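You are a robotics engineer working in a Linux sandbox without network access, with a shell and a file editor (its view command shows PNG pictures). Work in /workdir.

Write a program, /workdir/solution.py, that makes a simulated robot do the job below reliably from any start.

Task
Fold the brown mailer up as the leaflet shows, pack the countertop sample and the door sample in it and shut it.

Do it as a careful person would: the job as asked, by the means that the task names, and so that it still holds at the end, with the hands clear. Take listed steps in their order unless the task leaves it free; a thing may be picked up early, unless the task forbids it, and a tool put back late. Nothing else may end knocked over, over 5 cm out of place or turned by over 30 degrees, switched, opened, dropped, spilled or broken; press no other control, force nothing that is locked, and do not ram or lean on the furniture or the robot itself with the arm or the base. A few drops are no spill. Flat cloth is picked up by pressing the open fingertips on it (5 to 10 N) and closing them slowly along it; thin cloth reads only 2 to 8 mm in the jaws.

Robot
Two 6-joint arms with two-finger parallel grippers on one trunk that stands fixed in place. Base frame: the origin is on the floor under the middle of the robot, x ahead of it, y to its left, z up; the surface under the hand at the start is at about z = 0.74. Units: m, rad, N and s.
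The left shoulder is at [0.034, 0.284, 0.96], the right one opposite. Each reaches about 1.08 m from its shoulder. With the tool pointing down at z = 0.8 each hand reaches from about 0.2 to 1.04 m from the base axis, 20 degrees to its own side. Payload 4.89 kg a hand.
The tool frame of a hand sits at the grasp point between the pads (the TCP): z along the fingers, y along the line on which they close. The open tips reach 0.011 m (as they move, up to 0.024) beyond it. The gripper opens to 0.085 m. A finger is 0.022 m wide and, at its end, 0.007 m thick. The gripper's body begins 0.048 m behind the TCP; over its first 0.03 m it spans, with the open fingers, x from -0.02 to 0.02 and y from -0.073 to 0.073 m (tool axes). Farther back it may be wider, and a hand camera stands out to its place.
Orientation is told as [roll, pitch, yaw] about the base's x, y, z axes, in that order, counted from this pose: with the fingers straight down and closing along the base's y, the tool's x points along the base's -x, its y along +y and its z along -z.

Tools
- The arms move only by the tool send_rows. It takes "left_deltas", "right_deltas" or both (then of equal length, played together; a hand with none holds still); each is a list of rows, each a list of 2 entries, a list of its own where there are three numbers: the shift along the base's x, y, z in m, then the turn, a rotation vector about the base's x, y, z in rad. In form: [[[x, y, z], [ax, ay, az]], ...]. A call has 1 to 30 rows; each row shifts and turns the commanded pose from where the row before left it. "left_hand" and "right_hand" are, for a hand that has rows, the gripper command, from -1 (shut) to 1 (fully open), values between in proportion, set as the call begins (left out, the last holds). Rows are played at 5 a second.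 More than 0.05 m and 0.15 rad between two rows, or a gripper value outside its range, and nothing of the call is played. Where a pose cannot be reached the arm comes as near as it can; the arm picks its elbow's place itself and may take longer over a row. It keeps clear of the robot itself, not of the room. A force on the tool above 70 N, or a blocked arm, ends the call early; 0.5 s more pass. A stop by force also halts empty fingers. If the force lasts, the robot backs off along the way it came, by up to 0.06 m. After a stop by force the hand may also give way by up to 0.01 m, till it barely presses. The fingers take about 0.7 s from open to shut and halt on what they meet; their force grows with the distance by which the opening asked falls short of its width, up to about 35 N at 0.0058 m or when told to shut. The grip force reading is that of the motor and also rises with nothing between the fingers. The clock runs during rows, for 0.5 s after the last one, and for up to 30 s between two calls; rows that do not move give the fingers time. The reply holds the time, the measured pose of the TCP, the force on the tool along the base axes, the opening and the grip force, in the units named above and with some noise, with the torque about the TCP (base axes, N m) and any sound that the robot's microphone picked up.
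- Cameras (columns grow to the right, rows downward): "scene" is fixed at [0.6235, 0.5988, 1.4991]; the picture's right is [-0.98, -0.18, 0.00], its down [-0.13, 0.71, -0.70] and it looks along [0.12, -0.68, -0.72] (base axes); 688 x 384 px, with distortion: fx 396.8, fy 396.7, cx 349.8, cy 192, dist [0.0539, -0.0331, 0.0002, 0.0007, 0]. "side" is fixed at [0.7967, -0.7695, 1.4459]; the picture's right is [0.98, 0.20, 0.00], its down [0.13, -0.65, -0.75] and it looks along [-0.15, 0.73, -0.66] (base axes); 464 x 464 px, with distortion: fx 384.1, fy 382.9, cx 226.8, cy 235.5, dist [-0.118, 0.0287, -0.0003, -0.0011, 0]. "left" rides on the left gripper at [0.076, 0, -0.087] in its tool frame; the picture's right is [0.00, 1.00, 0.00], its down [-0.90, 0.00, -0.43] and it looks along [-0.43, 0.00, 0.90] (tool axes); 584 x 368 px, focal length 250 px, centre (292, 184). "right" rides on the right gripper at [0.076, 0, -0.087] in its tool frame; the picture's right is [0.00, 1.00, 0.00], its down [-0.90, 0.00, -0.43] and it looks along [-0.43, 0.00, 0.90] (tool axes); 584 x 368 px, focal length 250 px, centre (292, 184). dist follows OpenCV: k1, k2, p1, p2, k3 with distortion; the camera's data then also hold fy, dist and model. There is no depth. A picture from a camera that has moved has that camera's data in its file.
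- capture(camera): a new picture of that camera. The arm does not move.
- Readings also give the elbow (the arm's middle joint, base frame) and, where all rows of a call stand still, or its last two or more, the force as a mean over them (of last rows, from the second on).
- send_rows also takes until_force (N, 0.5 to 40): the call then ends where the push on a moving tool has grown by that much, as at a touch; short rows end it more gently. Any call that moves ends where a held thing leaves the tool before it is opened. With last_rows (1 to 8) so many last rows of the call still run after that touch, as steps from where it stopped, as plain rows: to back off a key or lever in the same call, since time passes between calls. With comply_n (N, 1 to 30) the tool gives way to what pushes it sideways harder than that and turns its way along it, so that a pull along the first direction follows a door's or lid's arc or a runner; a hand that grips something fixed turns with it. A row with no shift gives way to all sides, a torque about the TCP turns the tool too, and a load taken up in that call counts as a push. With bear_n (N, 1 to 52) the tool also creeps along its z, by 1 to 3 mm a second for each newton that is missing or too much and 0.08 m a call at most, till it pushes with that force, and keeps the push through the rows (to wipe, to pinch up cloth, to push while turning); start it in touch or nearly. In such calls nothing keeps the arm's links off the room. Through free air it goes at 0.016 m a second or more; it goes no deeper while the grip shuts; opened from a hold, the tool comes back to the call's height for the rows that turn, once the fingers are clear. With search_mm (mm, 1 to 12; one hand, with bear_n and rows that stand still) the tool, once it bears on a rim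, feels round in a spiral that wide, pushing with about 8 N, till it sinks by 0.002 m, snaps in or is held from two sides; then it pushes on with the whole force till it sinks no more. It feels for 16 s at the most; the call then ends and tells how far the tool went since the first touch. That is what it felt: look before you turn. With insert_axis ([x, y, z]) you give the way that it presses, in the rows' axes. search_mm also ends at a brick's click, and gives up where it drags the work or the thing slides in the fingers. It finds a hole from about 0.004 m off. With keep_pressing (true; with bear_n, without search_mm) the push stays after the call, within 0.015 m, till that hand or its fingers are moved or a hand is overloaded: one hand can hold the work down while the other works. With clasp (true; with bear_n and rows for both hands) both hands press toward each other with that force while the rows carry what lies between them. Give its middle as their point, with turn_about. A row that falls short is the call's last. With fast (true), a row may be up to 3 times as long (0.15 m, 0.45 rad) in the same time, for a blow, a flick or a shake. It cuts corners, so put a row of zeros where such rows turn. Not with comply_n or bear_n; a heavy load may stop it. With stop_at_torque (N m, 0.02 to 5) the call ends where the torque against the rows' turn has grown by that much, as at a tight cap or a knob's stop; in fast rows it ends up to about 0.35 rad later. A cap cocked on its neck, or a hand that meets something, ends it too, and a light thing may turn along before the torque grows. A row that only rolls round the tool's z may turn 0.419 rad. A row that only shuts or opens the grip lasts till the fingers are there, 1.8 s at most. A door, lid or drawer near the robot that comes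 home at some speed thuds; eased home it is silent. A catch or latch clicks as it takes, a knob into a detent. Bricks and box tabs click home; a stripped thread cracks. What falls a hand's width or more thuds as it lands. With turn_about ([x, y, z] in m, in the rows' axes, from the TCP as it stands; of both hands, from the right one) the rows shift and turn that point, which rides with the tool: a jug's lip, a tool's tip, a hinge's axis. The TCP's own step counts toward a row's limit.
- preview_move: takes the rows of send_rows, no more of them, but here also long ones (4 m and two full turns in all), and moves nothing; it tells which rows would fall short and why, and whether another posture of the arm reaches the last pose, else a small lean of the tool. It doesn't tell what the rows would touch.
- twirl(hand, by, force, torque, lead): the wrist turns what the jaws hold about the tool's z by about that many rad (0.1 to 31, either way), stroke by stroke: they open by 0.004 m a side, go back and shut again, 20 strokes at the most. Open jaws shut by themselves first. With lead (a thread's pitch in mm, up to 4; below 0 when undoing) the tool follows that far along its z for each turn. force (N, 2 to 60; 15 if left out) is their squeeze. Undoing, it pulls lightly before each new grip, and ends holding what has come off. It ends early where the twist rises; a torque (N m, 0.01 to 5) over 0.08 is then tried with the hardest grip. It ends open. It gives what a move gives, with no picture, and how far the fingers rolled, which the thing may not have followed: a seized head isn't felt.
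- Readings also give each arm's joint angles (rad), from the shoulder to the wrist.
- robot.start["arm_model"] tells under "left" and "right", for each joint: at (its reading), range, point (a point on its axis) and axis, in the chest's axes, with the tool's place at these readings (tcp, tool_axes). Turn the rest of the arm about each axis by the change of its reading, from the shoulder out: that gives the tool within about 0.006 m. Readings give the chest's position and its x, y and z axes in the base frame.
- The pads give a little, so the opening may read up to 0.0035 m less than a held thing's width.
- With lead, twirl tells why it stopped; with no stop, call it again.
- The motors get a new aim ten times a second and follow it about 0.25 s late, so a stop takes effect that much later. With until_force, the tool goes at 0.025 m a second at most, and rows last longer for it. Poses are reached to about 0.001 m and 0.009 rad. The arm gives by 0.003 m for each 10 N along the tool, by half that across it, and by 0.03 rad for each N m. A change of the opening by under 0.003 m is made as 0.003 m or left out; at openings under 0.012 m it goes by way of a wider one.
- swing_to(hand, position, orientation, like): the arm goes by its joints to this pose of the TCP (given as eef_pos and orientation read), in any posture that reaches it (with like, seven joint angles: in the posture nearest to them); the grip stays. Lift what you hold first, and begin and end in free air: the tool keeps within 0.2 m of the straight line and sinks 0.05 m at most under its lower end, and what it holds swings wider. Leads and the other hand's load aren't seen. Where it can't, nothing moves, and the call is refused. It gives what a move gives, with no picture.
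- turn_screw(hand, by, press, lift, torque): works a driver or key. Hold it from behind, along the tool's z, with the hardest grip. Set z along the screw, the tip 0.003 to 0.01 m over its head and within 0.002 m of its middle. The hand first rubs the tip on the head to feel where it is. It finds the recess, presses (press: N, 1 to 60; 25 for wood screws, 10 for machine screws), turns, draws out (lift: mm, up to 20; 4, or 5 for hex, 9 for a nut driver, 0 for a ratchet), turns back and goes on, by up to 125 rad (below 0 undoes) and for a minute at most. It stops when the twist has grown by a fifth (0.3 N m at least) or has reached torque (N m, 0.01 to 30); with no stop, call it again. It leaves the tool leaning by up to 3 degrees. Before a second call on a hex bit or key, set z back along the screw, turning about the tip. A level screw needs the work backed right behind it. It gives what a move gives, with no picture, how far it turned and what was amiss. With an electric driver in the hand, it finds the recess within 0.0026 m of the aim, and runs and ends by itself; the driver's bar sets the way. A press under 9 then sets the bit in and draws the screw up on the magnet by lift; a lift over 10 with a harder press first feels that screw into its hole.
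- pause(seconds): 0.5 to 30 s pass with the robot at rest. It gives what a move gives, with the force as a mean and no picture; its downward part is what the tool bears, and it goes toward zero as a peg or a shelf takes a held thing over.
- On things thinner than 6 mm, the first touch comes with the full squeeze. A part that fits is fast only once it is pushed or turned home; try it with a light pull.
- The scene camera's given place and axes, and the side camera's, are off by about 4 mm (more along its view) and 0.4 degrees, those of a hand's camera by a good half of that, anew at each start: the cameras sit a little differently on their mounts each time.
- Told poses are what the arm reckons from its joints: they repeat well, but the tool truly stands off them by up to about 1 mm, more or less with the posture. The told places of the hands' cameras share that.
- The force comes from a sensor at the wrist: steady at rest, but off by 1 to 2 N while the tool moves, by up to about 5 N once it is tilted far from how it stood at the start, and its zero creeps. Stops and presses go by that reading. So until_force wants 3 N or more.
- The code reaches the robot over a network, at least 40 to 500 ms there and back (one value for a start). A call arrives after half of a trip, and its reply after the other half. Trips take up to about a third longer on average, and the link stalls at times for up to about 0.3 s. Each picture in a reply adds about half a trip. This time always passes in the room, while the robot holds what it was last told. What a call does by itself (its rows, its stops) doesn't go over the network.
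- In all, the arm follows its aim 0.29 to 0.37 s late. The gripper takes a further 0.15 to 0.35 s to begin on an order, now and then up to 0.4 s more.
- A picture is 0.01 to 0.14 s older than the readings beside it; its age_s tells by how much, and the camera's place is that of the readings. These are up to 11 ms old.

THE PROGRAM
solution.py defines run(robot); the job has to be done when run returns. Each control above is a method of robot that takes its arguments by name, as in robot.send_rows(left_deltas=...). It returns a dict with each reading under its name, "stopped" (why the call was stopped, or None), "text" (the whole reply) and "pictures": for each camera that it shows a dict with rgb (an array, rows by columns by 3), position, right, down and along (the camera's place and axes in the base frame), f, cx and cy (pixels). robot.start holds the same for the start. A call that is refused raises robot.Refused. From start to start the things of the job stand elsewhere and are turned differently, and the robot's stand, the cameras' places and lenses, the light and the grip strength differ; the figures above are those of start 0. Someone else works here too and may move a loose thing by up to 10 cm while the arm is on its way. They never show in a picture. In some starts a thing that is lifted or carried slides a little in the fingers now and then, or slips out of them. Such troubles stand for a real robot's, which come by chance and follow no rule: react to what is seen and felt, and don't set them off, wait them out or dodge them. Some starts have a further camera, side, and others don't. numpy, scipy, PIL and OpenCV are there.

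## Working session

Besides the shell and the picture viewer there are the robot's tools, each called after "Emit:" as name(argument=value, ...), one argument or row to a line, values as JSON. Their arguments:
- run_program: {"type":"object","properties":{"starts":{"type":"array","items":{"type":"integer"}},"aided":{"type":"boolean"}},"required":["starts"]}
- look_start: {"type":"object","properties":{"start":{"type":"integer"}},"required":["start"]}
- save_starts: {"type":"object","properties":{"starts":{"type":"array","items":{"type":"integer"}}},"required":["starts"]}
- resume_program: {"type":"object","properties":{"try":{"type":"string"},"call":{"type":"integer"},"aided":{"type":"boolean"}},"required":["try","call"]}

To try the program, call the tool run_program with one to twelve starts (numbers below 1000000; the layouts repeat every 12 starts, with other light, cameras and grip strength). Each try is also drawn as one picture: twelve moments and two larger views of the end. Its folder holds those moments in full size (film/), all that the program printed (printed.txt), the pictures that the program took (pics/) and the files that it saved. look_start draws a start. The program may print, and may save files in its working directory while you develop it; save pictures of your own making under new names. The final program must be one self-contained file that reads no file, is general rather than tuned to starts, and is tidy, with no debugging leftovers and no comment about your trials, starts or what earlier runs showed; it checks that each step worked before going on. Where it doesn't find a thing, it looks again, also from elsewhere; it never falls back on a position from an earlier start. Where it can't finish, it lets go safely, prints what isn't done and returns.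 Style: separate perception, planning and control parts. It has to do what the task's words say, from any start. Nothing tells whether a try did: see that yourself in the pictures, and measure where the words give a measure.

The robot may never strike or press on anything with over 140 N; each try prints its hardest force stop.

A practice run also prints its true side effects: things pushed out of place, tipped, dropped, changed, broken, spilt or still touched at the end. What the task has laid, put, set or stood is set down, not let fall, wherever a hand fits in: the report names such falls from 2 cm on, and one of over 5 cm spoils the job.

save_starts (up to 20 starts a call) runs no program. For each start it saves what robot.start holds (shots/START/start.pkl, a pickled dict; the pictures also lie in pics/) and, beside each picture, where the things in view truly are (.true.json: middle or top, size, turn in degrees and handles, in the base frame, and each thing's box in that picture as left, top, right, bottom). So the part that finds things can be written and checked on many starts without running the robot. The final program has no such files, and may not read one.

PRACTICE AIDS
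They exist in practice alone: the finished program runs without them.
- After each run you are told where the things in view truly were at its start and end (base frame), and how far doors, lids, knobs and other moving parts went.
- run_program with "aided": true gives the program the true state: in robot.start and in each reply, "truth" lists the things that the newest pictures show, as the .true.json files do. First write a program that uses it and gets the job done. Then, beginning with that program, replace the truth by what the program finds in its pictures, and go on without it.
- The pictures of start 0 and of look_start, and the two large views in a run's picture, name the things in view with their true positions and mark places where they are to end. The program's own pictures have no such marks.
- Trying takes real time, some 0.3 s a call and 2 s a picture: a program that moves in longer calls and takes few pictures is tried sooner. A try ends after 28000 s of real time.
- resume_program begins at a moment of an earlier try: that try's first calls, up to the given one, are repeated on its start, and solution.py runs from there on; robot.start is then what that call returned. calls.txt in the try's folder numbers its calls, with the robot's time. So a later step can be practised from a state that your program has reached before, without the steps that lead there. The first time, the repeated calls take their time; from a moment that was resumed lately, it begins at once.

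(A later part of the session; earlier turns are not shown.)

View /workdir/v/scenes0.png

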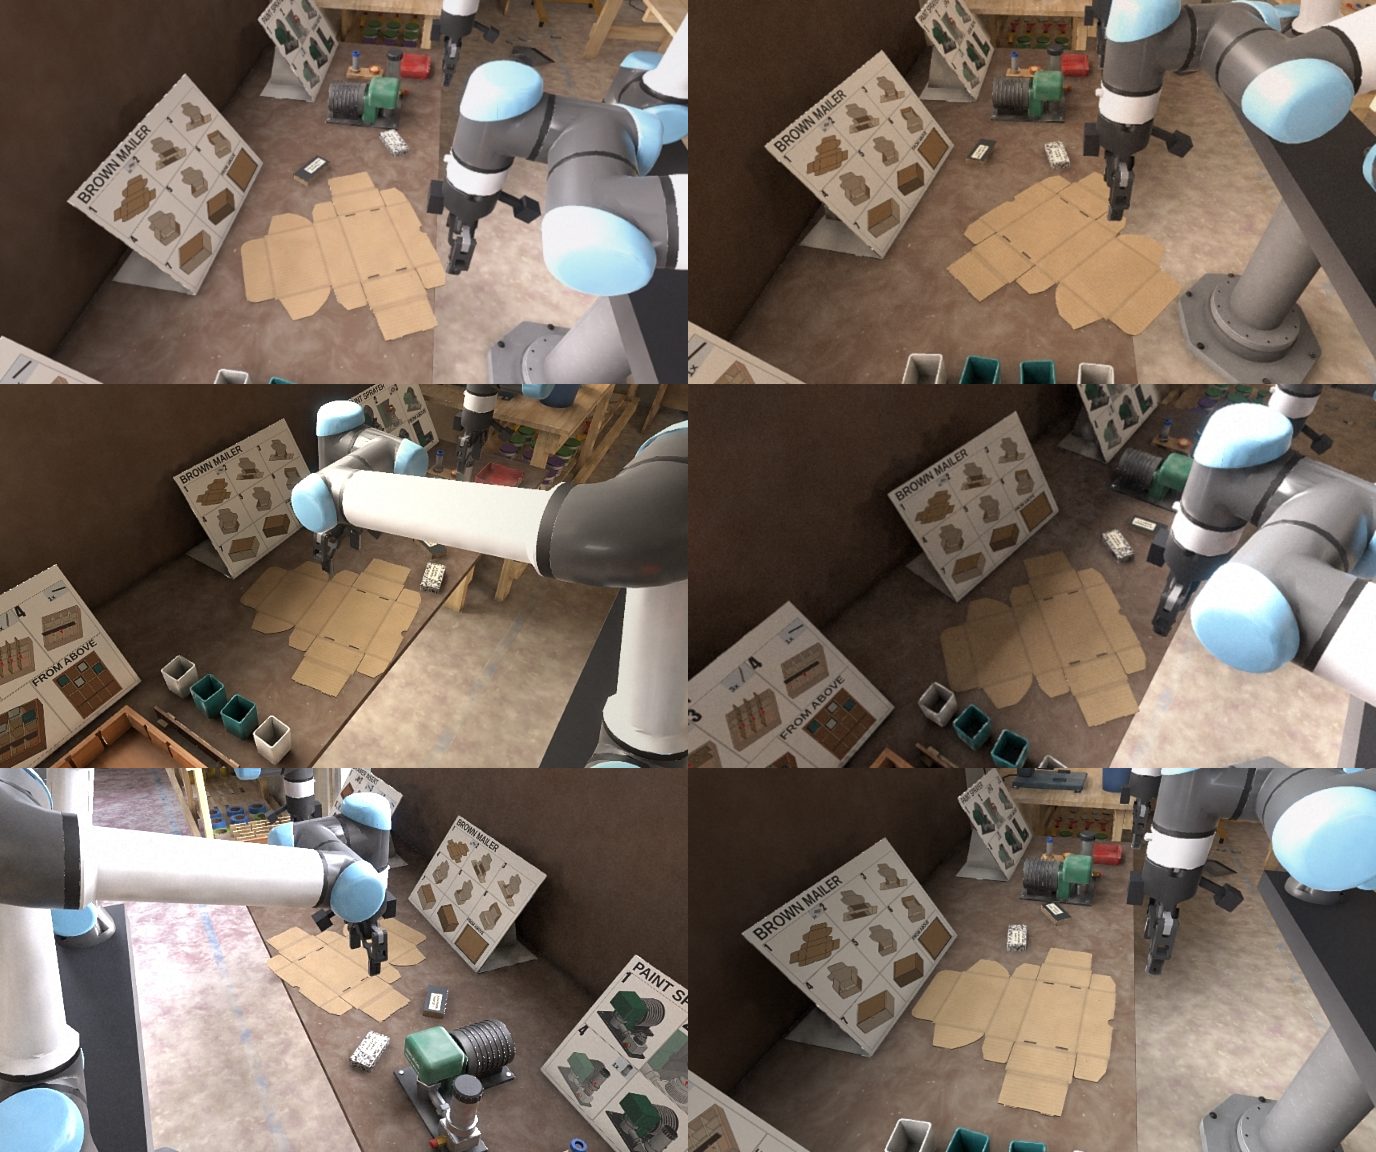

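View /workdir/v/scenes1.png

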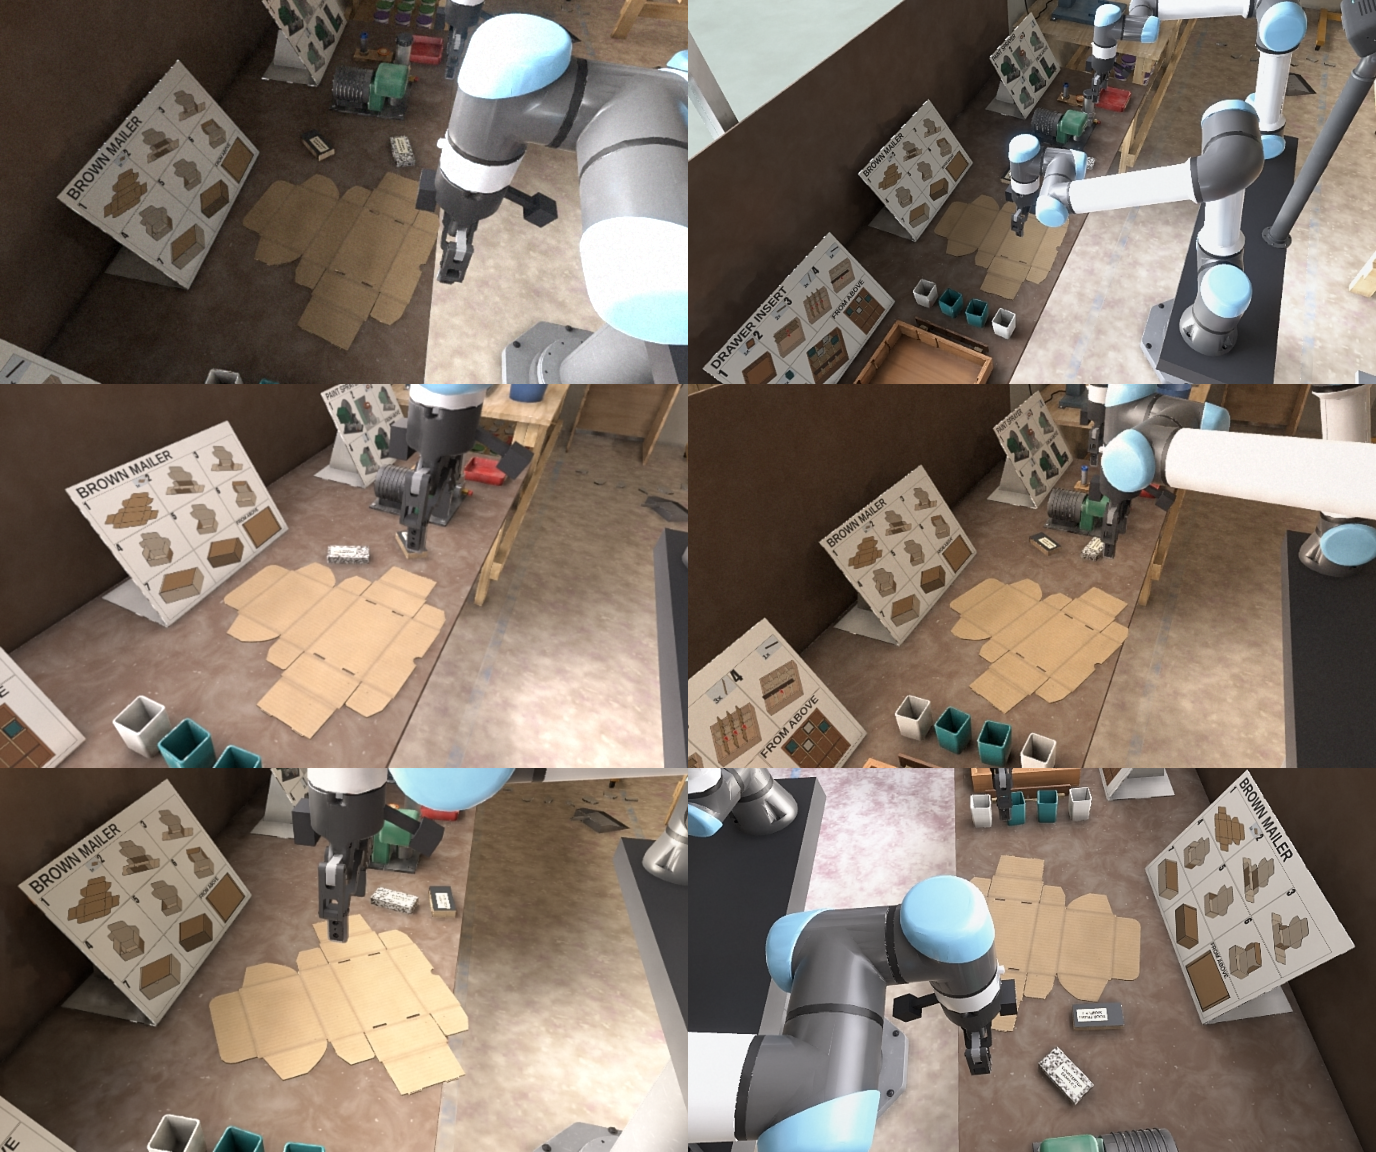

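```bash
cd /workdir; mkdir -p dev; cat > dev/base.py <<'E'
import numpy as np, cv2, time
from scipy.spatial.transform import Rotation as Rot
R0=np.diag([-1.,1.,-1.])
def rpy2R(o): return Rot.from_euler('xyz',o).as_matrix()@R0
def R2rpy(R): return Rot.from_matrix(R@R0).as_euler('xyz')
def rz(a): return Rot.from_rotvec([0,0,a]).as_matrix()
def ry(a): return Rot.from_rotvec([0,a,0]).as_matrix()
def rx(a): return Rot.from_rotvec([a,0,0]).as_matrix()
class B:
    def __init__(s,robot):
        s.r=robot; s.last=robot.start
        s.p={h:np.array(robot.start[h+'_eef_pos']) for h in('left','right')}
        s.R={h:rpy2R(robot.start[h+'_orientation']) for h in('left','right')}
    def rows(s,h,p,R,step=0.045,ast=0.14):
        d=np.array(p)-s.p[h]; w=Rot.from_matrix(R@s.R[h].T).as_rotvec()
        n=max(1,int(np.ceil(max(np.linalg.norm(d)/step,np.linalg.norm(w)/ast))))
        return [[(d/n).tolist(),(w/n).tolist()]]*n
    def go(s,h,p,R=None,grip=None,step=0.045,ast=0.14,**kw):
        R=s.R[h] if R is None else R
        rows=s.rows(h,p,R,step,ast)
        for i in range(0,len(rows),30):
            a={h+'_deltas':rows[i:i+30]}
            if grip is not None: a[h+'_hand']=grip
            s.last=s.r.send_rows(**a,**kw)
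            if s.last['stopped']: print('STOP',s.last['stopped']); break
        s.p[h]=np.array(p,float); s.R[h]=R
        if s.last['stopped']:
            s.p[h]=np.array(s.last[h+'_eef_pos']); s.R[h]=rpy2R(s.last[h+'_orientation'])
        return s.last
E
cat > dev/e1.py <<'E'
def run(robot):
    b=B(robot)
    r=b.go('left',[0.70,0.05,1.05],ry(-0.55)@R0)
    print(r['text']); print(r.keys(), r['pictures'].keys())
    r=robot.capture(camera='left'); print(r['text']); print(r.keys())
    r=b.go('left',[0.82,0.05,1.02],ry(-0.55)@R0)
    r=robot.capture(camera='left')
    r=b.go('left',[0.66,0.05,1.10],ry(0.44)@R0,grip=1)
    r=robot.capture(camera='left')
    r=b.go('left',[0.72,0.05,1.00],ry(0.44)@R0,grip=-1)
    r=robot.capture(camera='left')
    r=robot.capture(camera='scene')
    r=robot.capture(camera='side')
    print(r['text'])
E
cat dev/base.py dev/e1.py > solution.py
```

```text
(no output)
```

Emit:
run_program(
  starts=[0],
  aided=true,
)

```text
start 0: the program ran to its end; ended at 10 s after 10 calls; force stops 0; side effects: none; picture: runs/002_start0/film.png
truly, at the start (base frame, m): brown mailer middle [0.664, 0.028, 0.741], turned -64.0 degrees; countertop sample middle [0.654, -0.338, 0.749], turned -58.0 degrees; brown mailer inside top [0.668, 0.03, 0.743], turned -64.0 degrees; door sample middle [0.865, -0.178, 0.749], turned -117.0 degrees; brown mailer left inner wall middle [0.575, 0.209, 0.741], turned to 0.0 degrees (shut 90.0, open 0.0); brown mailer left wall top middle [0.591, 0.178, 0.741], turned to 0.0 degrees (shut 90.0, open 0.0); brown mailer left outer wall middle [0.607, 0.145, 0.741], turned to 0.0 degrees (shut 90.0, open 0.0); brown mailer left front ear middle [0.527, 0.097, 0.741], turned to -0.0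 degrees (shut 90.0, open 0.0); brown mailer left back ear middle [0.694, 0.179, 0.741], turned to 0.0 degrees (shut 90.0, open 0.0); white insert cup middle [0.595, 0.41, 0.773], turned -92.0 degrees; brown mailer front wall middle [0.58, -0.013, 0.741], turned to 0.0 degrees (shut 90.0, open 0.0); brown mailer right front ear middle [0.635, -0.123, 0.741], turned to -0.0 degrees (shut 90.0, open 0.0); filter bowl middle [0.69, -0.6, 0.846], turned -90.0 degrees; teal insert cup middle [0.682, 0.41, 0.773], turned -84.0 degrees; brown mailer back wall middle [0.749, 0.069, 0.741], turned to -0.0 degrees (shut 90.0, open 0.0); brown mailer left lid wing middle [0.784, 0.21, 0.741], turned to 0.0 degrees (shut 90.0, open 0.0)
truly, at the end (base frame, m): brown mailer middle [0.664, 0.028, 0.741], turned -64.0 degrees; countertop sample middle [0.654, -0.338, 0.749], turned -58.0 degrees; brown mailer inside top [0.668, 0.03, 0.743], turned -64.0 degrees; door sample middle [0.865, -0.178, 0.749], turned -117.0 degrees; brown mailer back wall middle [0.749, 0.069, 0.741], turned to -0.0 degrees (shut 90.0, open 0.0); brown mailer right back ear middle [0.802, -0.041, 0.741], turned to 0.0 degrees (shut 90.0, open 0.0); brown mailer lid middle [0.832, 0.11, 0.741], turned to -0.0 degrees (shut 90.0, open 0.0); brown mailer left back ear middle [0.694, 0.179, 0.741], turned to 0.0 degrees (shut 90.0, open 0.0); brown mailer right outer wall middle [0.722, -0.09, 0.741], turned to 0.0 degrees (shut 90.0, open 0.0); brown mailer left outer wall middle [0.607, 0.145, 0.741], turned to 0.0 degrees (shut 90.0, open 0.0); brown mailer front wall middle [0.58, -0.013, 0.741], turned to 0.0 degrees (shut 90.0, open 0.0); brown mailer right lid wing middle [0.882, 0.01, 0.741],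 turned to 0.0 degrees (shut 90.0, open 0.0); brown mailer left lid wing middle [0.784, 0.21, 0.741], turned to 0.0 degrees (shut 90.0, open 0.0); brown mailer right wall top middle [0.738, -0.122, 0.741], turned to 0.0 degrees (shut 90.0, open 0.0); brown mailer left wall top middle [0.591, 0.178, 0.741], turned to 0.0 degrees (shut 90.0, open 0.0); brown mailer right front ear middle [0.635, -0.123, 0.741], turned to -0.0 degrees (shut 90.0, open 0.0)
truly, parts that move: brown mailer left inner wall turns from 90 (shut) to 0 (open) degrees: 0 at the start, 0 to 0 on the way, 0 at the end; brown mailer left wall top turns from 90 (shut) to 0 (open) degrees: 0 at the start, 0 to 0 on the way, 0 at the end; brown mailer left outer wall turns from 90 (shut) to 0 (open) degrees: 0 at the start, 0 to 0 on the way, 0 at the end; brown mailer left front ear turns from 90 (shut) to 0 (open) degrees: -0 at the start, -0 to -0 on the way, -0 at the end; brown mailer left back ear turns from 90 (shut) to 0 (open) degrees: 0 at the start, 0 to 0 on the way, 0 at the end; brown mailer front wall turns from 90 (shut) to 0 (open) degrees: 0 at the start, 0 to 0 on the way, 0 at the end; brown mailer right front ear turns from 90 (shut) to 0 (open) degrees: -0 at the start, -0 to -0 on the way, -0 at the end; brown mailer back wall turns from 90 (shut) to 0 (open) degrees: -0 at the start, -0 to -0 on the way, -0 at the end
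time: 2.1
left_eef_pos: [0.7009, 0.0498, 1.0499]
left_orientation: [0.0, -0.548, -0.002]
left_wrist_force: [-0.1, -0.5, 1.4]
left_ft_torque: [0.07, 0.07, 0.05]
left_opening: 0.085
left_finger_force: 0.0
left_joint angles: [0.41, 0.405, 0.0, 1.541, 2.456, 1.778, 0.354]
left_elbow: [0.211, 0.347, 1.3512]
right_eef_pos: [0.5432, -0.3258, 0.9959]
right_orientation: [0.0, 0.0, -0.002]
right_wrist_force: [-0.6, 0.3, 0.3]
right_ft_torque: [-0.05, -0.08, -0.01]
right_opening: 0.085
right_finger_force: 0.0
right_joint angles: [-0.082, 0.024, 0.0, 1.93, 1.955, 1.571, -0.08]
right_elbow: [0.071, -0.414, 1.385]
left joints allow a turn about the tool's z of: [3.316, -2.618]
chest position: [-0.0, -0.0002, 0.9599]
chest axes: [[1.0, -0.0001, 0.0], [0.0001, 1.0, 0.0], [0.0, 0.0, 1.0]]
dict_keys(['stopped', 'text', 'time', 'left_eef_pos', 'left_orientation', 'left_wrist_force', 'left_ft_torque', 'left_opening', 'left_finger_force', 'left_joint angles', 'left_elbow', 'right_eef_pos', 'right_orientation', 'right_wrist_force', 'right_ft_torque', 'right_opening', 'right_finger_force', 'right_joint angles', 'right_elbow', "left joints allow a turn about the tool's z of", 'chest position', 'chest axes', 'truth', 'pictures']) dict_keys([])
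taken
dict_keys(['stopped', 'text', 'taken', 'truth', 'pictures'])
taken
```

```bash
cd /workdir; ls -R runs/002_start0; cat runs/002_start0/calls.txt
```

```text
runs/002_start0:
calls.txt
film
film.png
pics
printed.txt
solution.py

runs/002_start0/film:
00_0s.png
01_0s.png
02_7s.png
03_7s.png
04_7s.png
05_7s.png
06_9s.png
07_9s.png
08_9s.png
09_9s.png
10_10s.png
11_10s.png

runs/002_start0/pics:
000_left.json
000_left.png
000_right.json
000_right.png
000_scene.json
000_scene.png
000_side.json
000_side.png
002_left.json
002_left.png
004_left.json
004_left.png
007_left.json
007_left.png
009_left.json
009_left.png
010_scene.json
010_scene.png
011_side.json
011_side.png
1 2.1 s send_rows
2 2.2 s capture
3 3.8 s send_rows
4 4.0 s capture
5 6.6 s send_rows
6 6.7 s capture
7 8.9 s send_rows
8 9.1 s capture
9 9.3 s capture
10 9.5 s capture
```

View /workdir/runs/002_start0/film.png

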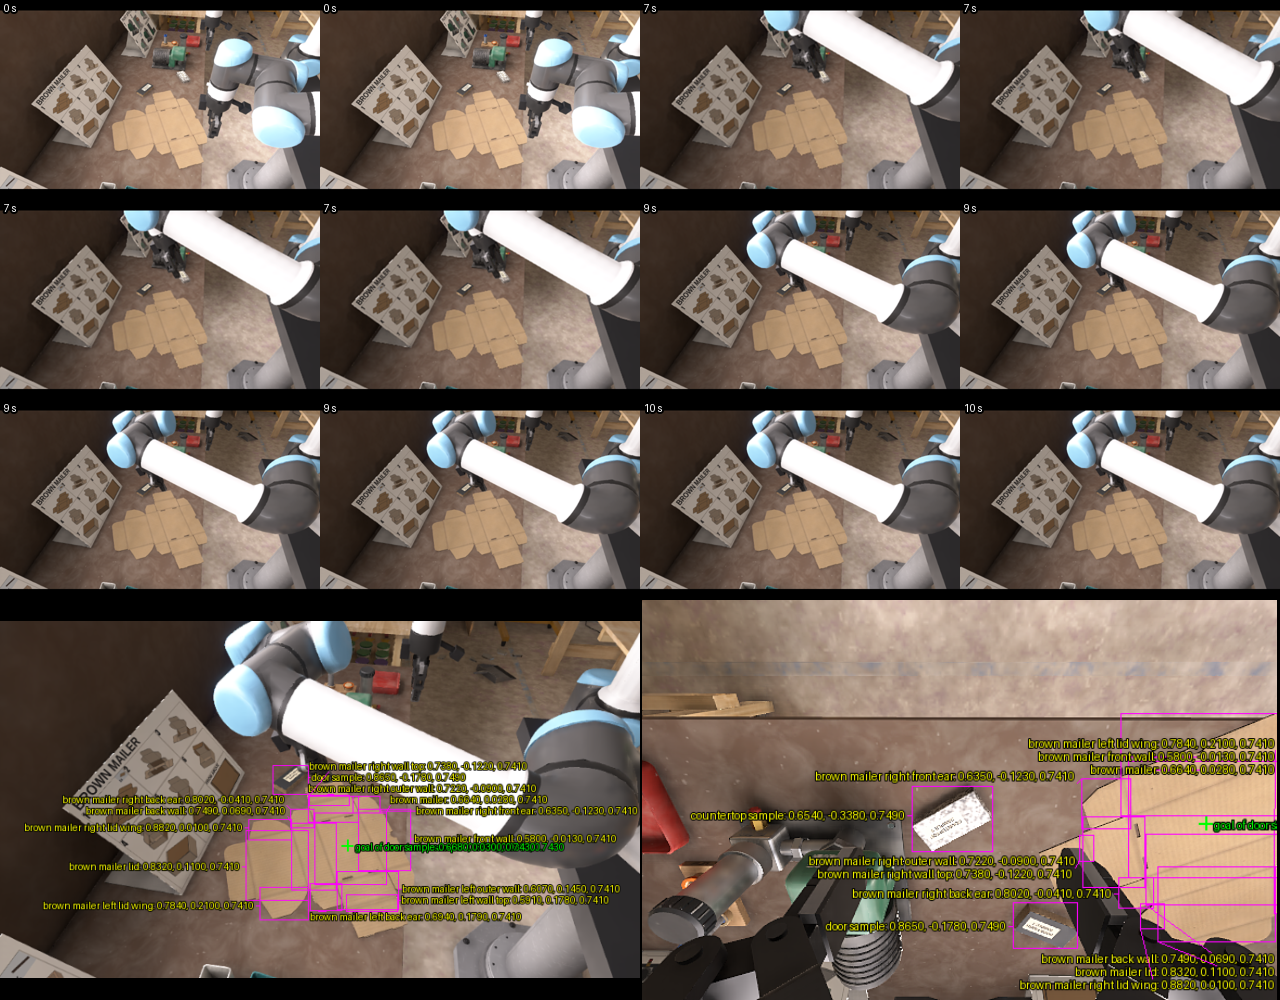

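```bash
cd /workdir; python3 -c "
from PIL import Image
d='runs/002_start0/pics/'
o=Image.new('RGB',(584*2,368*2))
for j,n in enumerate(['002','004','007','009']): o.paste(Image.open(d+n+'_left.png').rotate(180),((j%2)*584,(j//2)*368))
o.save('v/a.png')
Image.open(d+'004_left.png').rotate(180).resize((584*3,368*3),Image.LANCZOS).save('v/b.png')
"
```

```text
(no output)
```

View /workdir/v/a.png

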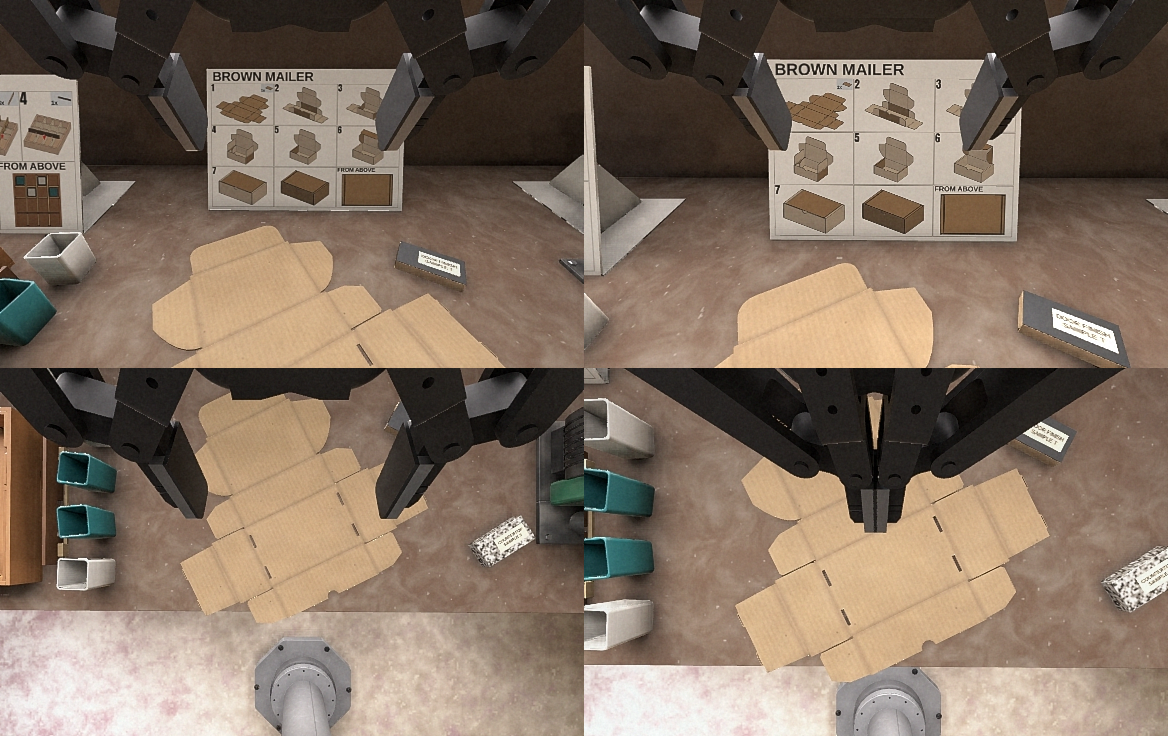

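```bash
cd /workdir; cat > dev/cam.py <<'E'
import json, numpy as np, cv2
from PIL import Image
def load(path):
    c=json.load(open(path[:-4]+'.json')); c={k:(np.array(v) if isinstance(v,list) else v) for k,v in c.items()}
    c['rgb']=np.array(Image.open(path).convert('RGB')); return c
def KR(c):
    K=np.array([[c['f'],0,c['cx']],[0,c.get('fy',c['f']),c['cy']],[0,0,1.]])
    R=np.array([c['right'],c['down'],c['along']]); return K,R,np.array(c.get('dist',np.zeros(5)),float)
def proj(c,P):
    K,R,d=KR(c); P=np.asarray(P,float); sh=P.shape[:-1]
    q=(P.reshape(-1,3)-c['position'])@R.T
    x=q[:,0]/q[:,2]; y=q[:,1]/q[:,2]; r2=x*x+y*y
    k=1+d[0]*r2+d[1]*r2*r2
    xd=x*k+2*d[2]*x*y+d[3]*(r2+2*x*x); yd=y*k+d[2]*(r2+2*y*y)+2*d[3]*x*y
    return np.stack([K[0,0]*xd+K[0,2],K[1,1]*yd+K[1,2]],-1).reshape(sh+(2,))
def ray(c,uv):
    K,R,d=KR(c); n=cv2.undistortPoints(np.array(uv,float).reshape(-1,1,2),K,d).reshape(-1,2)
    return np.c_[n,np.ones(len(n))]@R
def onz(c,uv,z):
    r=ray(c,uv); return c['position']+r*((z-c['position'][2])/r[:,2])[:,None]
def tri(cs,uvs):
    A=np.zeros((3,3));b=np.zeros(3)
    for c,uv in zip(cs,uvs):
        r=ray(c,[uv])[0]; r/=np.linalg.norm(r); M=np.eye(3)-np.outer(r,r); A+=M; b+=M@c['position']
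    return np.linalg.solve(A,b)
E
python3 -c "
import sys; sys.path.insert(0,'dev')
from cam import *
a=load('runs/002_start0/pics/002_left.png');b=load('runs/002_start0/pics/004_left.png')
f=lambda u,v:(583-u,367-v)
print(onz(b,[f(186,240),f(433,240)],0.74))
print(tri([a,b],[f(207,69),f(184,60)]))
c=load('runs/002_start0/pics/000_scene.png')
print(tri([a,c],[f(207,69),(68,200)]))
print(onz(load('runs/002_start0/pics/007_left.png'),[f(100,610-368),f(500,612-368)],0.74))
"
```

```text
[[ 1.01505957  0.22984727  0.74      ]
 [ 1.0140063  -0.19252599  0.74      ]]
[1.16531906 0.22607681 1.00008278]
[1.1729907  0.22768872 0.99979314]
[[ 0.51717281  0.41026016  0.74      ]
 [ 0.515696   -0.34517853  0.74      ]]
```

```bash
cd /workdir; cat > dev/e2.py <<'E'
def run(robot):
    b=B(robot)
    R=ry(-0.59)@R0
    camt=np.array([0.076,0,-0.087])
    up=np.array([0.51,0,0.86]); n=np.array([-0.86,0,0.51])
    b.go('left',[0.8,0.1,1.05],R)
    for h in (0.27,0.19,0.11):
        for y in (0.10,-0.06):
            c=np.array([1.015,y,0.74])+up*h+n*0.165
            b.go('left',c-R@camt,R)
            robot.capture(camera='left')
    b.go('left',[0.8,0.1,1.0],R)
    # top-down looks
    for (x,y) in [(0.62,0.12),(0.72,0.16),(0.84,0.18),(0.92,0.14),(0.88,0.02),(0.76,-0.08),(0.66,-0.08),(0.60,0.0)]:
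        R=rz(0.45)@ry(0.444)@R0
        c=np.array([x,y,0.74+0.2])+rz(0.45)@np.array([0.04,0,0])
        b.go('left',c-R@camt,R)
        robot.capture(camera='left')
E
cat dev/base.py dev/e2.py > solution.py
```

```text
(no output)
```

Emit:
run_program(
  starts=[0],
  aided=true,
)

```text
start 0: the program ran to its end; ended at 30 s after 30 calls; force stops 0; side effects: none; picture: runs/003_start0/film.png
truly, at the start (base frame, m): brown mailer middle [0.664, 0.028, 0.741], turned -64.0 degrees; countertop sample middle [0.654, -0.338, 0.749], turned -58.0 degrees; brown mailer inside top [0.668, 0.03, 0.743], turned -64.0 degrees; door sample middle [0.865, -0.178, 0.749], turned -117.0 degrees; brown mailer left inner wall middle [0.575, 0.209, 0.741], turned to 0.0 degrees (shut 90.0, open 0.0); brown mailer left wall top middle [0.591, 0.178, 0.741], turned to 0.0 degrees (shut 90.0, open 0.0); brown mailer left outer wall middle [0.607, 0.145, 0.741], turned to 0.0 degrees (shut 90.0, open 0.0); brown mailer left front ear middle [0.527, 0.097, 0.741], turned to -0.0 degrees (shut 90.0, open 0.0); brown mailer left back ear middle [0.694, 0.179, 0.741], turned to 0.0 degrees (shut 90.0, open 0.0); white insert cup middle [0.595, 0.41, 0.773], turned -92.0 degrees; brown mailer front wall middle [0.58, -0.013, 0.741], turned to 0.0 degrees (shut 90.0, open 0.0); brown mailer right front ear middle [0.635, -0.123, 0.741], turned to -0.0 degrees (shut 90.0, open 0.0); filter bowl middle [0.69, -0.6, 0.846], turned -90.0 degrees; teal insert cup middle [0.682, 0.41, 0.773], turned -84.0 degrees; brown mailer back wall middle [0.749, 0.069, 0.741], turned to -0.0 degrees (shut 90.0, open 0.0); brown mailer left lid wing middle [0.784, 0.21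, 0.741], turned to 0.0 degrees (shut 90.0, open 0.0)
truly, at the end (base frame, m): brown mailer middle [0.664, 0.028, 0.741], turned -64.0 degrees; countertop sample middle [0.654, -0.338, 0.749], turned -58.0 degrees; brown mailer inside top [0.668, 0.03, 0.743], turned -64.0 degrees; door sample middle [0.865, -0.178, 0.749], turned -117.0 degrees; brown mailer left inner wall middle [0.575, 0.209, 0.741], turned to 0.0 degrees (shut 90.0, open 0.0); brown mailer left wall top middle [0.591, 0.178, 0.741], turned to 0.0 degrees (shut 90.0, open 0.0); brown mailer left outer wall middle [0.607, 0.145, 0.741], turned to 0.0 degrees (shut 90.0, open 0.0); brown mailer left front ear middle [0.527, 0.097, 0.741], turned to -0.0 degrees (shut 90.0, open 0.0); brown mailer left back ear middle [0.694, 0.179, 0.741], turned to 0.0 degrees (shut 90.0, open 0.0); brown mailer front wall middle [0.58, -0.013, 0.741], turned to 0.0 degrees (shut 90.0, open 0.0); white insert cup middle [0.595, 0.41, 0.773], turned -92.0 degrees; brown mailer back wall middle [0.749, 0.069, 0.741], turned to -0.0 degrees (shut 90.0, open 0.0); brown mailer left lid wing middle [0.784, 0.21, 0.741], turned to 0.0 degrees (shut 90.0, open 0.0); teal insert cup middle [0.682, 0.41, 0.773], turned -84.0 degrees; brown mailer lid middle [0.832, 0.11, 0.741], turned to -0.0 degrees (shut 90.0, open 0.0); teal insert cup middle [0.769, 0.41, 0.773], turned -96.0 degrees
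truly, parts that move: brown mailer left inner wall turns from 90 (shut) to 0 (open) degrees: 0 at the start, 0 to 0 on the way, 0 at the end; brown mailer left wall top turns from 90 (shut) to 0 (open) degrees: 0 at the start, 0 to 0 on the way, 0 at the end; brown mailer left outer wall turns from 90 (shut) to 0 (open) degrees: 0 at the start, 0 to 0 on the way, 0 at the end; brown mailer left front ear turns from 90 (shut) to 0 (open) degrees: -0 at the start, -0 to -0 on the way, -0 at the end; brown mailer left back ear turns from 90 (shut) to 0 (open) degrees: 0 at the start, 0 to 0 on the way, 0 at the end; brown mailer front wall turns from 90 (shut) to 0 (open) degrees: 0 at the start, 0 to 0 on the way, 0 at the end; brown mailer right front ear turns from 90 (shut) to 0 (open) degrees: -0 at the start, -0 to -0 on the way, -0 at the end; brown mailer back wall turns from 90 (shut) to 0 (open) degrees: -0 at the start, -0 to -0 on the way, -0 at the end
```

```bash
cd /workdir; ls runs/003_start0/pics/*.png; cat > /tmp/l.py <<'E'
import sys; sys.path.insert(0,'dev')
from cam import *
import glob
fs=sorted(glob.glob('runs/003_start0/pics/*_left.png'))[1:7]
up=np.array([0.51,0,0.86]); up/=np.linalg.norm(up)
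S=3600
ys=0.23-np.arange(int(0.425*S))/S; hs=0.305-np.arange(int(0.305*S))/S
P=np.array([1.015,0,0.74])+hs[:,None,None]*up+ys[None,:,None]*np.array([0,1.,0])
out=np.zeros(P.shape,np.uint8); best=np.full(P.shape[:2],1e9)
for f in fs:
    c=load(f); uv=proj(c,P).astype(np.float32)
    im=cv2.remap(c['rgb'],uv[...,0],uv[...,1],cv2.INTER_CUBIC)
    ok=(uv[...,0]>0)&(uv[...,0]<583)&(uv[...,1]>0)&((uv[...,1]<215)|((np.abs(uv[...,0]-292)<75)&(uv[...,1]<320)))
    d=np.hypot((uv[...,0]-292),(uv[...,1]-150)*1.5); d[~ok]=1e9
    m=d<best; out[m]=im[m]; best[m]=d[m]
Image.fromarray(out).save('v/leaflet.png')
E
python3 /tmp/l.py
```

```text
runs/003_start0/pics/000_left.png
runs/003_start0/pics/000_right.png
runs/003_start0/pics/000_scene.png
runs/003_start0/pics/000_side.png
runs/003_start0/pics/003_left.png
runs/003_start0/pics/006_left.png
runs/003_start0/pics/008_left.png
runs/003_start0/pics/010_left.png
runs/003_start0/pics/013_left.png
runs/003_start0/pics/015_left.png
runs/003_start0/pics/019_left.png
runs/003_start0/pics/021_left.png
runs/003_start0/pics/023_left.png
runs/003_start0/pics/026_left.png
runs/003_start0/pics/028_left.png
runs/003_start0/pics/030_left.png
runs/003_start0/pics/033_left.png
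runs/003_start0/pics/035_left.png
```

View /workdir/v/leaflet.png

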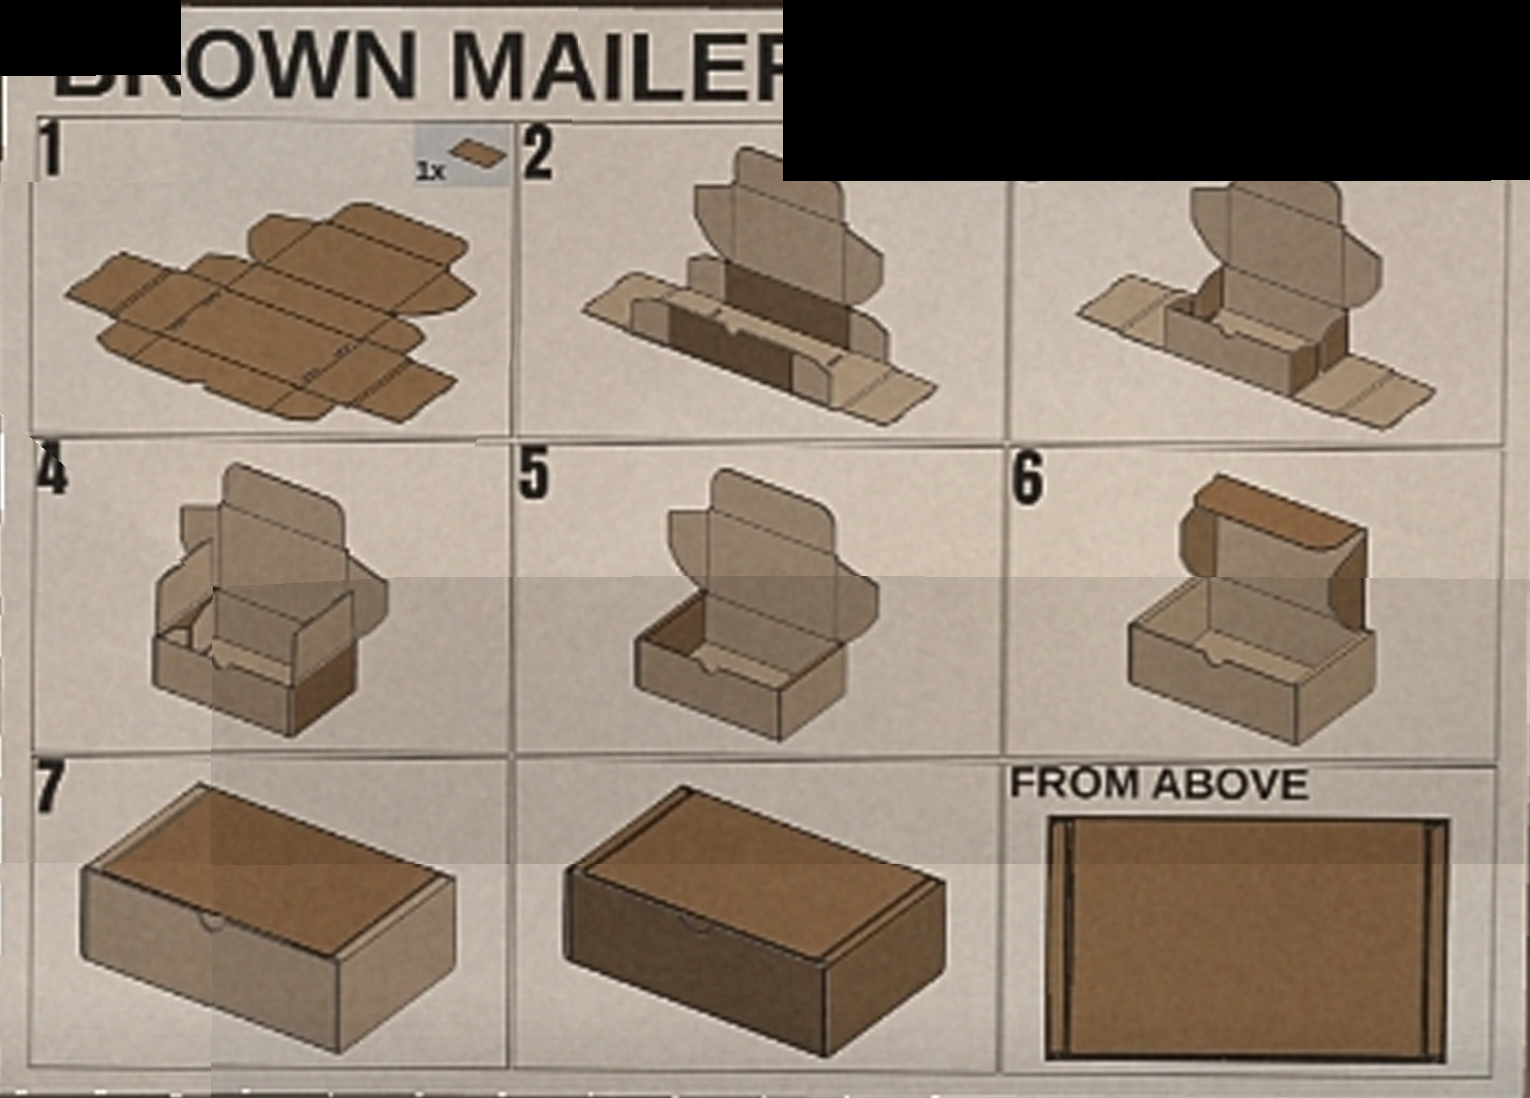

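```bash
cd /workdir; cat > /tmp/m.py <<'E'
import sys; sys.path.insert(0,'dev')
from cam import *
import glob
from PIL import ImageDraw
fs=sorted(glob.glob('runs/003_start0/pics/*_left.png'))[7:]
S=3000
a=np.radians(-64+90)
eb=np.array([np.cos(a),np.sin(a),0]); el=np.array([-np.sin(a),np.cos(a),0])
us=0.33-np.arange(int(0.47*S))/S; vs=0.25-np.arange(int(0.5*S))/S
P=np.array([0.664,0.028,0.743])+us[:,None,None]*eb+vs[None,:,None]*el
out=np.zeros(P.shape,np.uint8); best=np.full(P.shape[:2],1e9)
for f in fs:
    c=load(f); uv=proj(c,P).astype(np.float32)
    im=cv2.remap(c['rgb'],uv[...,0],uv[...,1],cv2.INTER_CUBIC)
    ok=(uv[...,0]>0)&(uv[...,0]<583)&(uv[...,1]>0)&((uv[...,1]<215)|((np.abs(uv[...,0]-292)<75)&(uv[...,1]<320)))
    d=np.hypot((uv[...,0]-292),(uv[...,1]-150)*1.); d[~ok]=1e9
    m=d<best; out[m]=im[m]; best[m]=d[m]
im=Image.fromarray(out); d=ImageDraw.Draw(im)
for u in np.arange(-0.14,0.33,0.02):
    y=(0.33-u)*S; d.line([0,y,15,y],fill='yellow'); d.text((18,y-5),'%d'%round(u*1000),fill='yellow')
for v in np.arange(-0.24,0.25,0.02):
    x=(0.25-v)*S; d.line([x,0,x,15],fill='yellow'); d.text((x-8,18),'%d'%round(v*1000),fill='yellow')
im.save('v/blank.png')
E
python3 /tmp/m.py
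```

```text
(no output)
```

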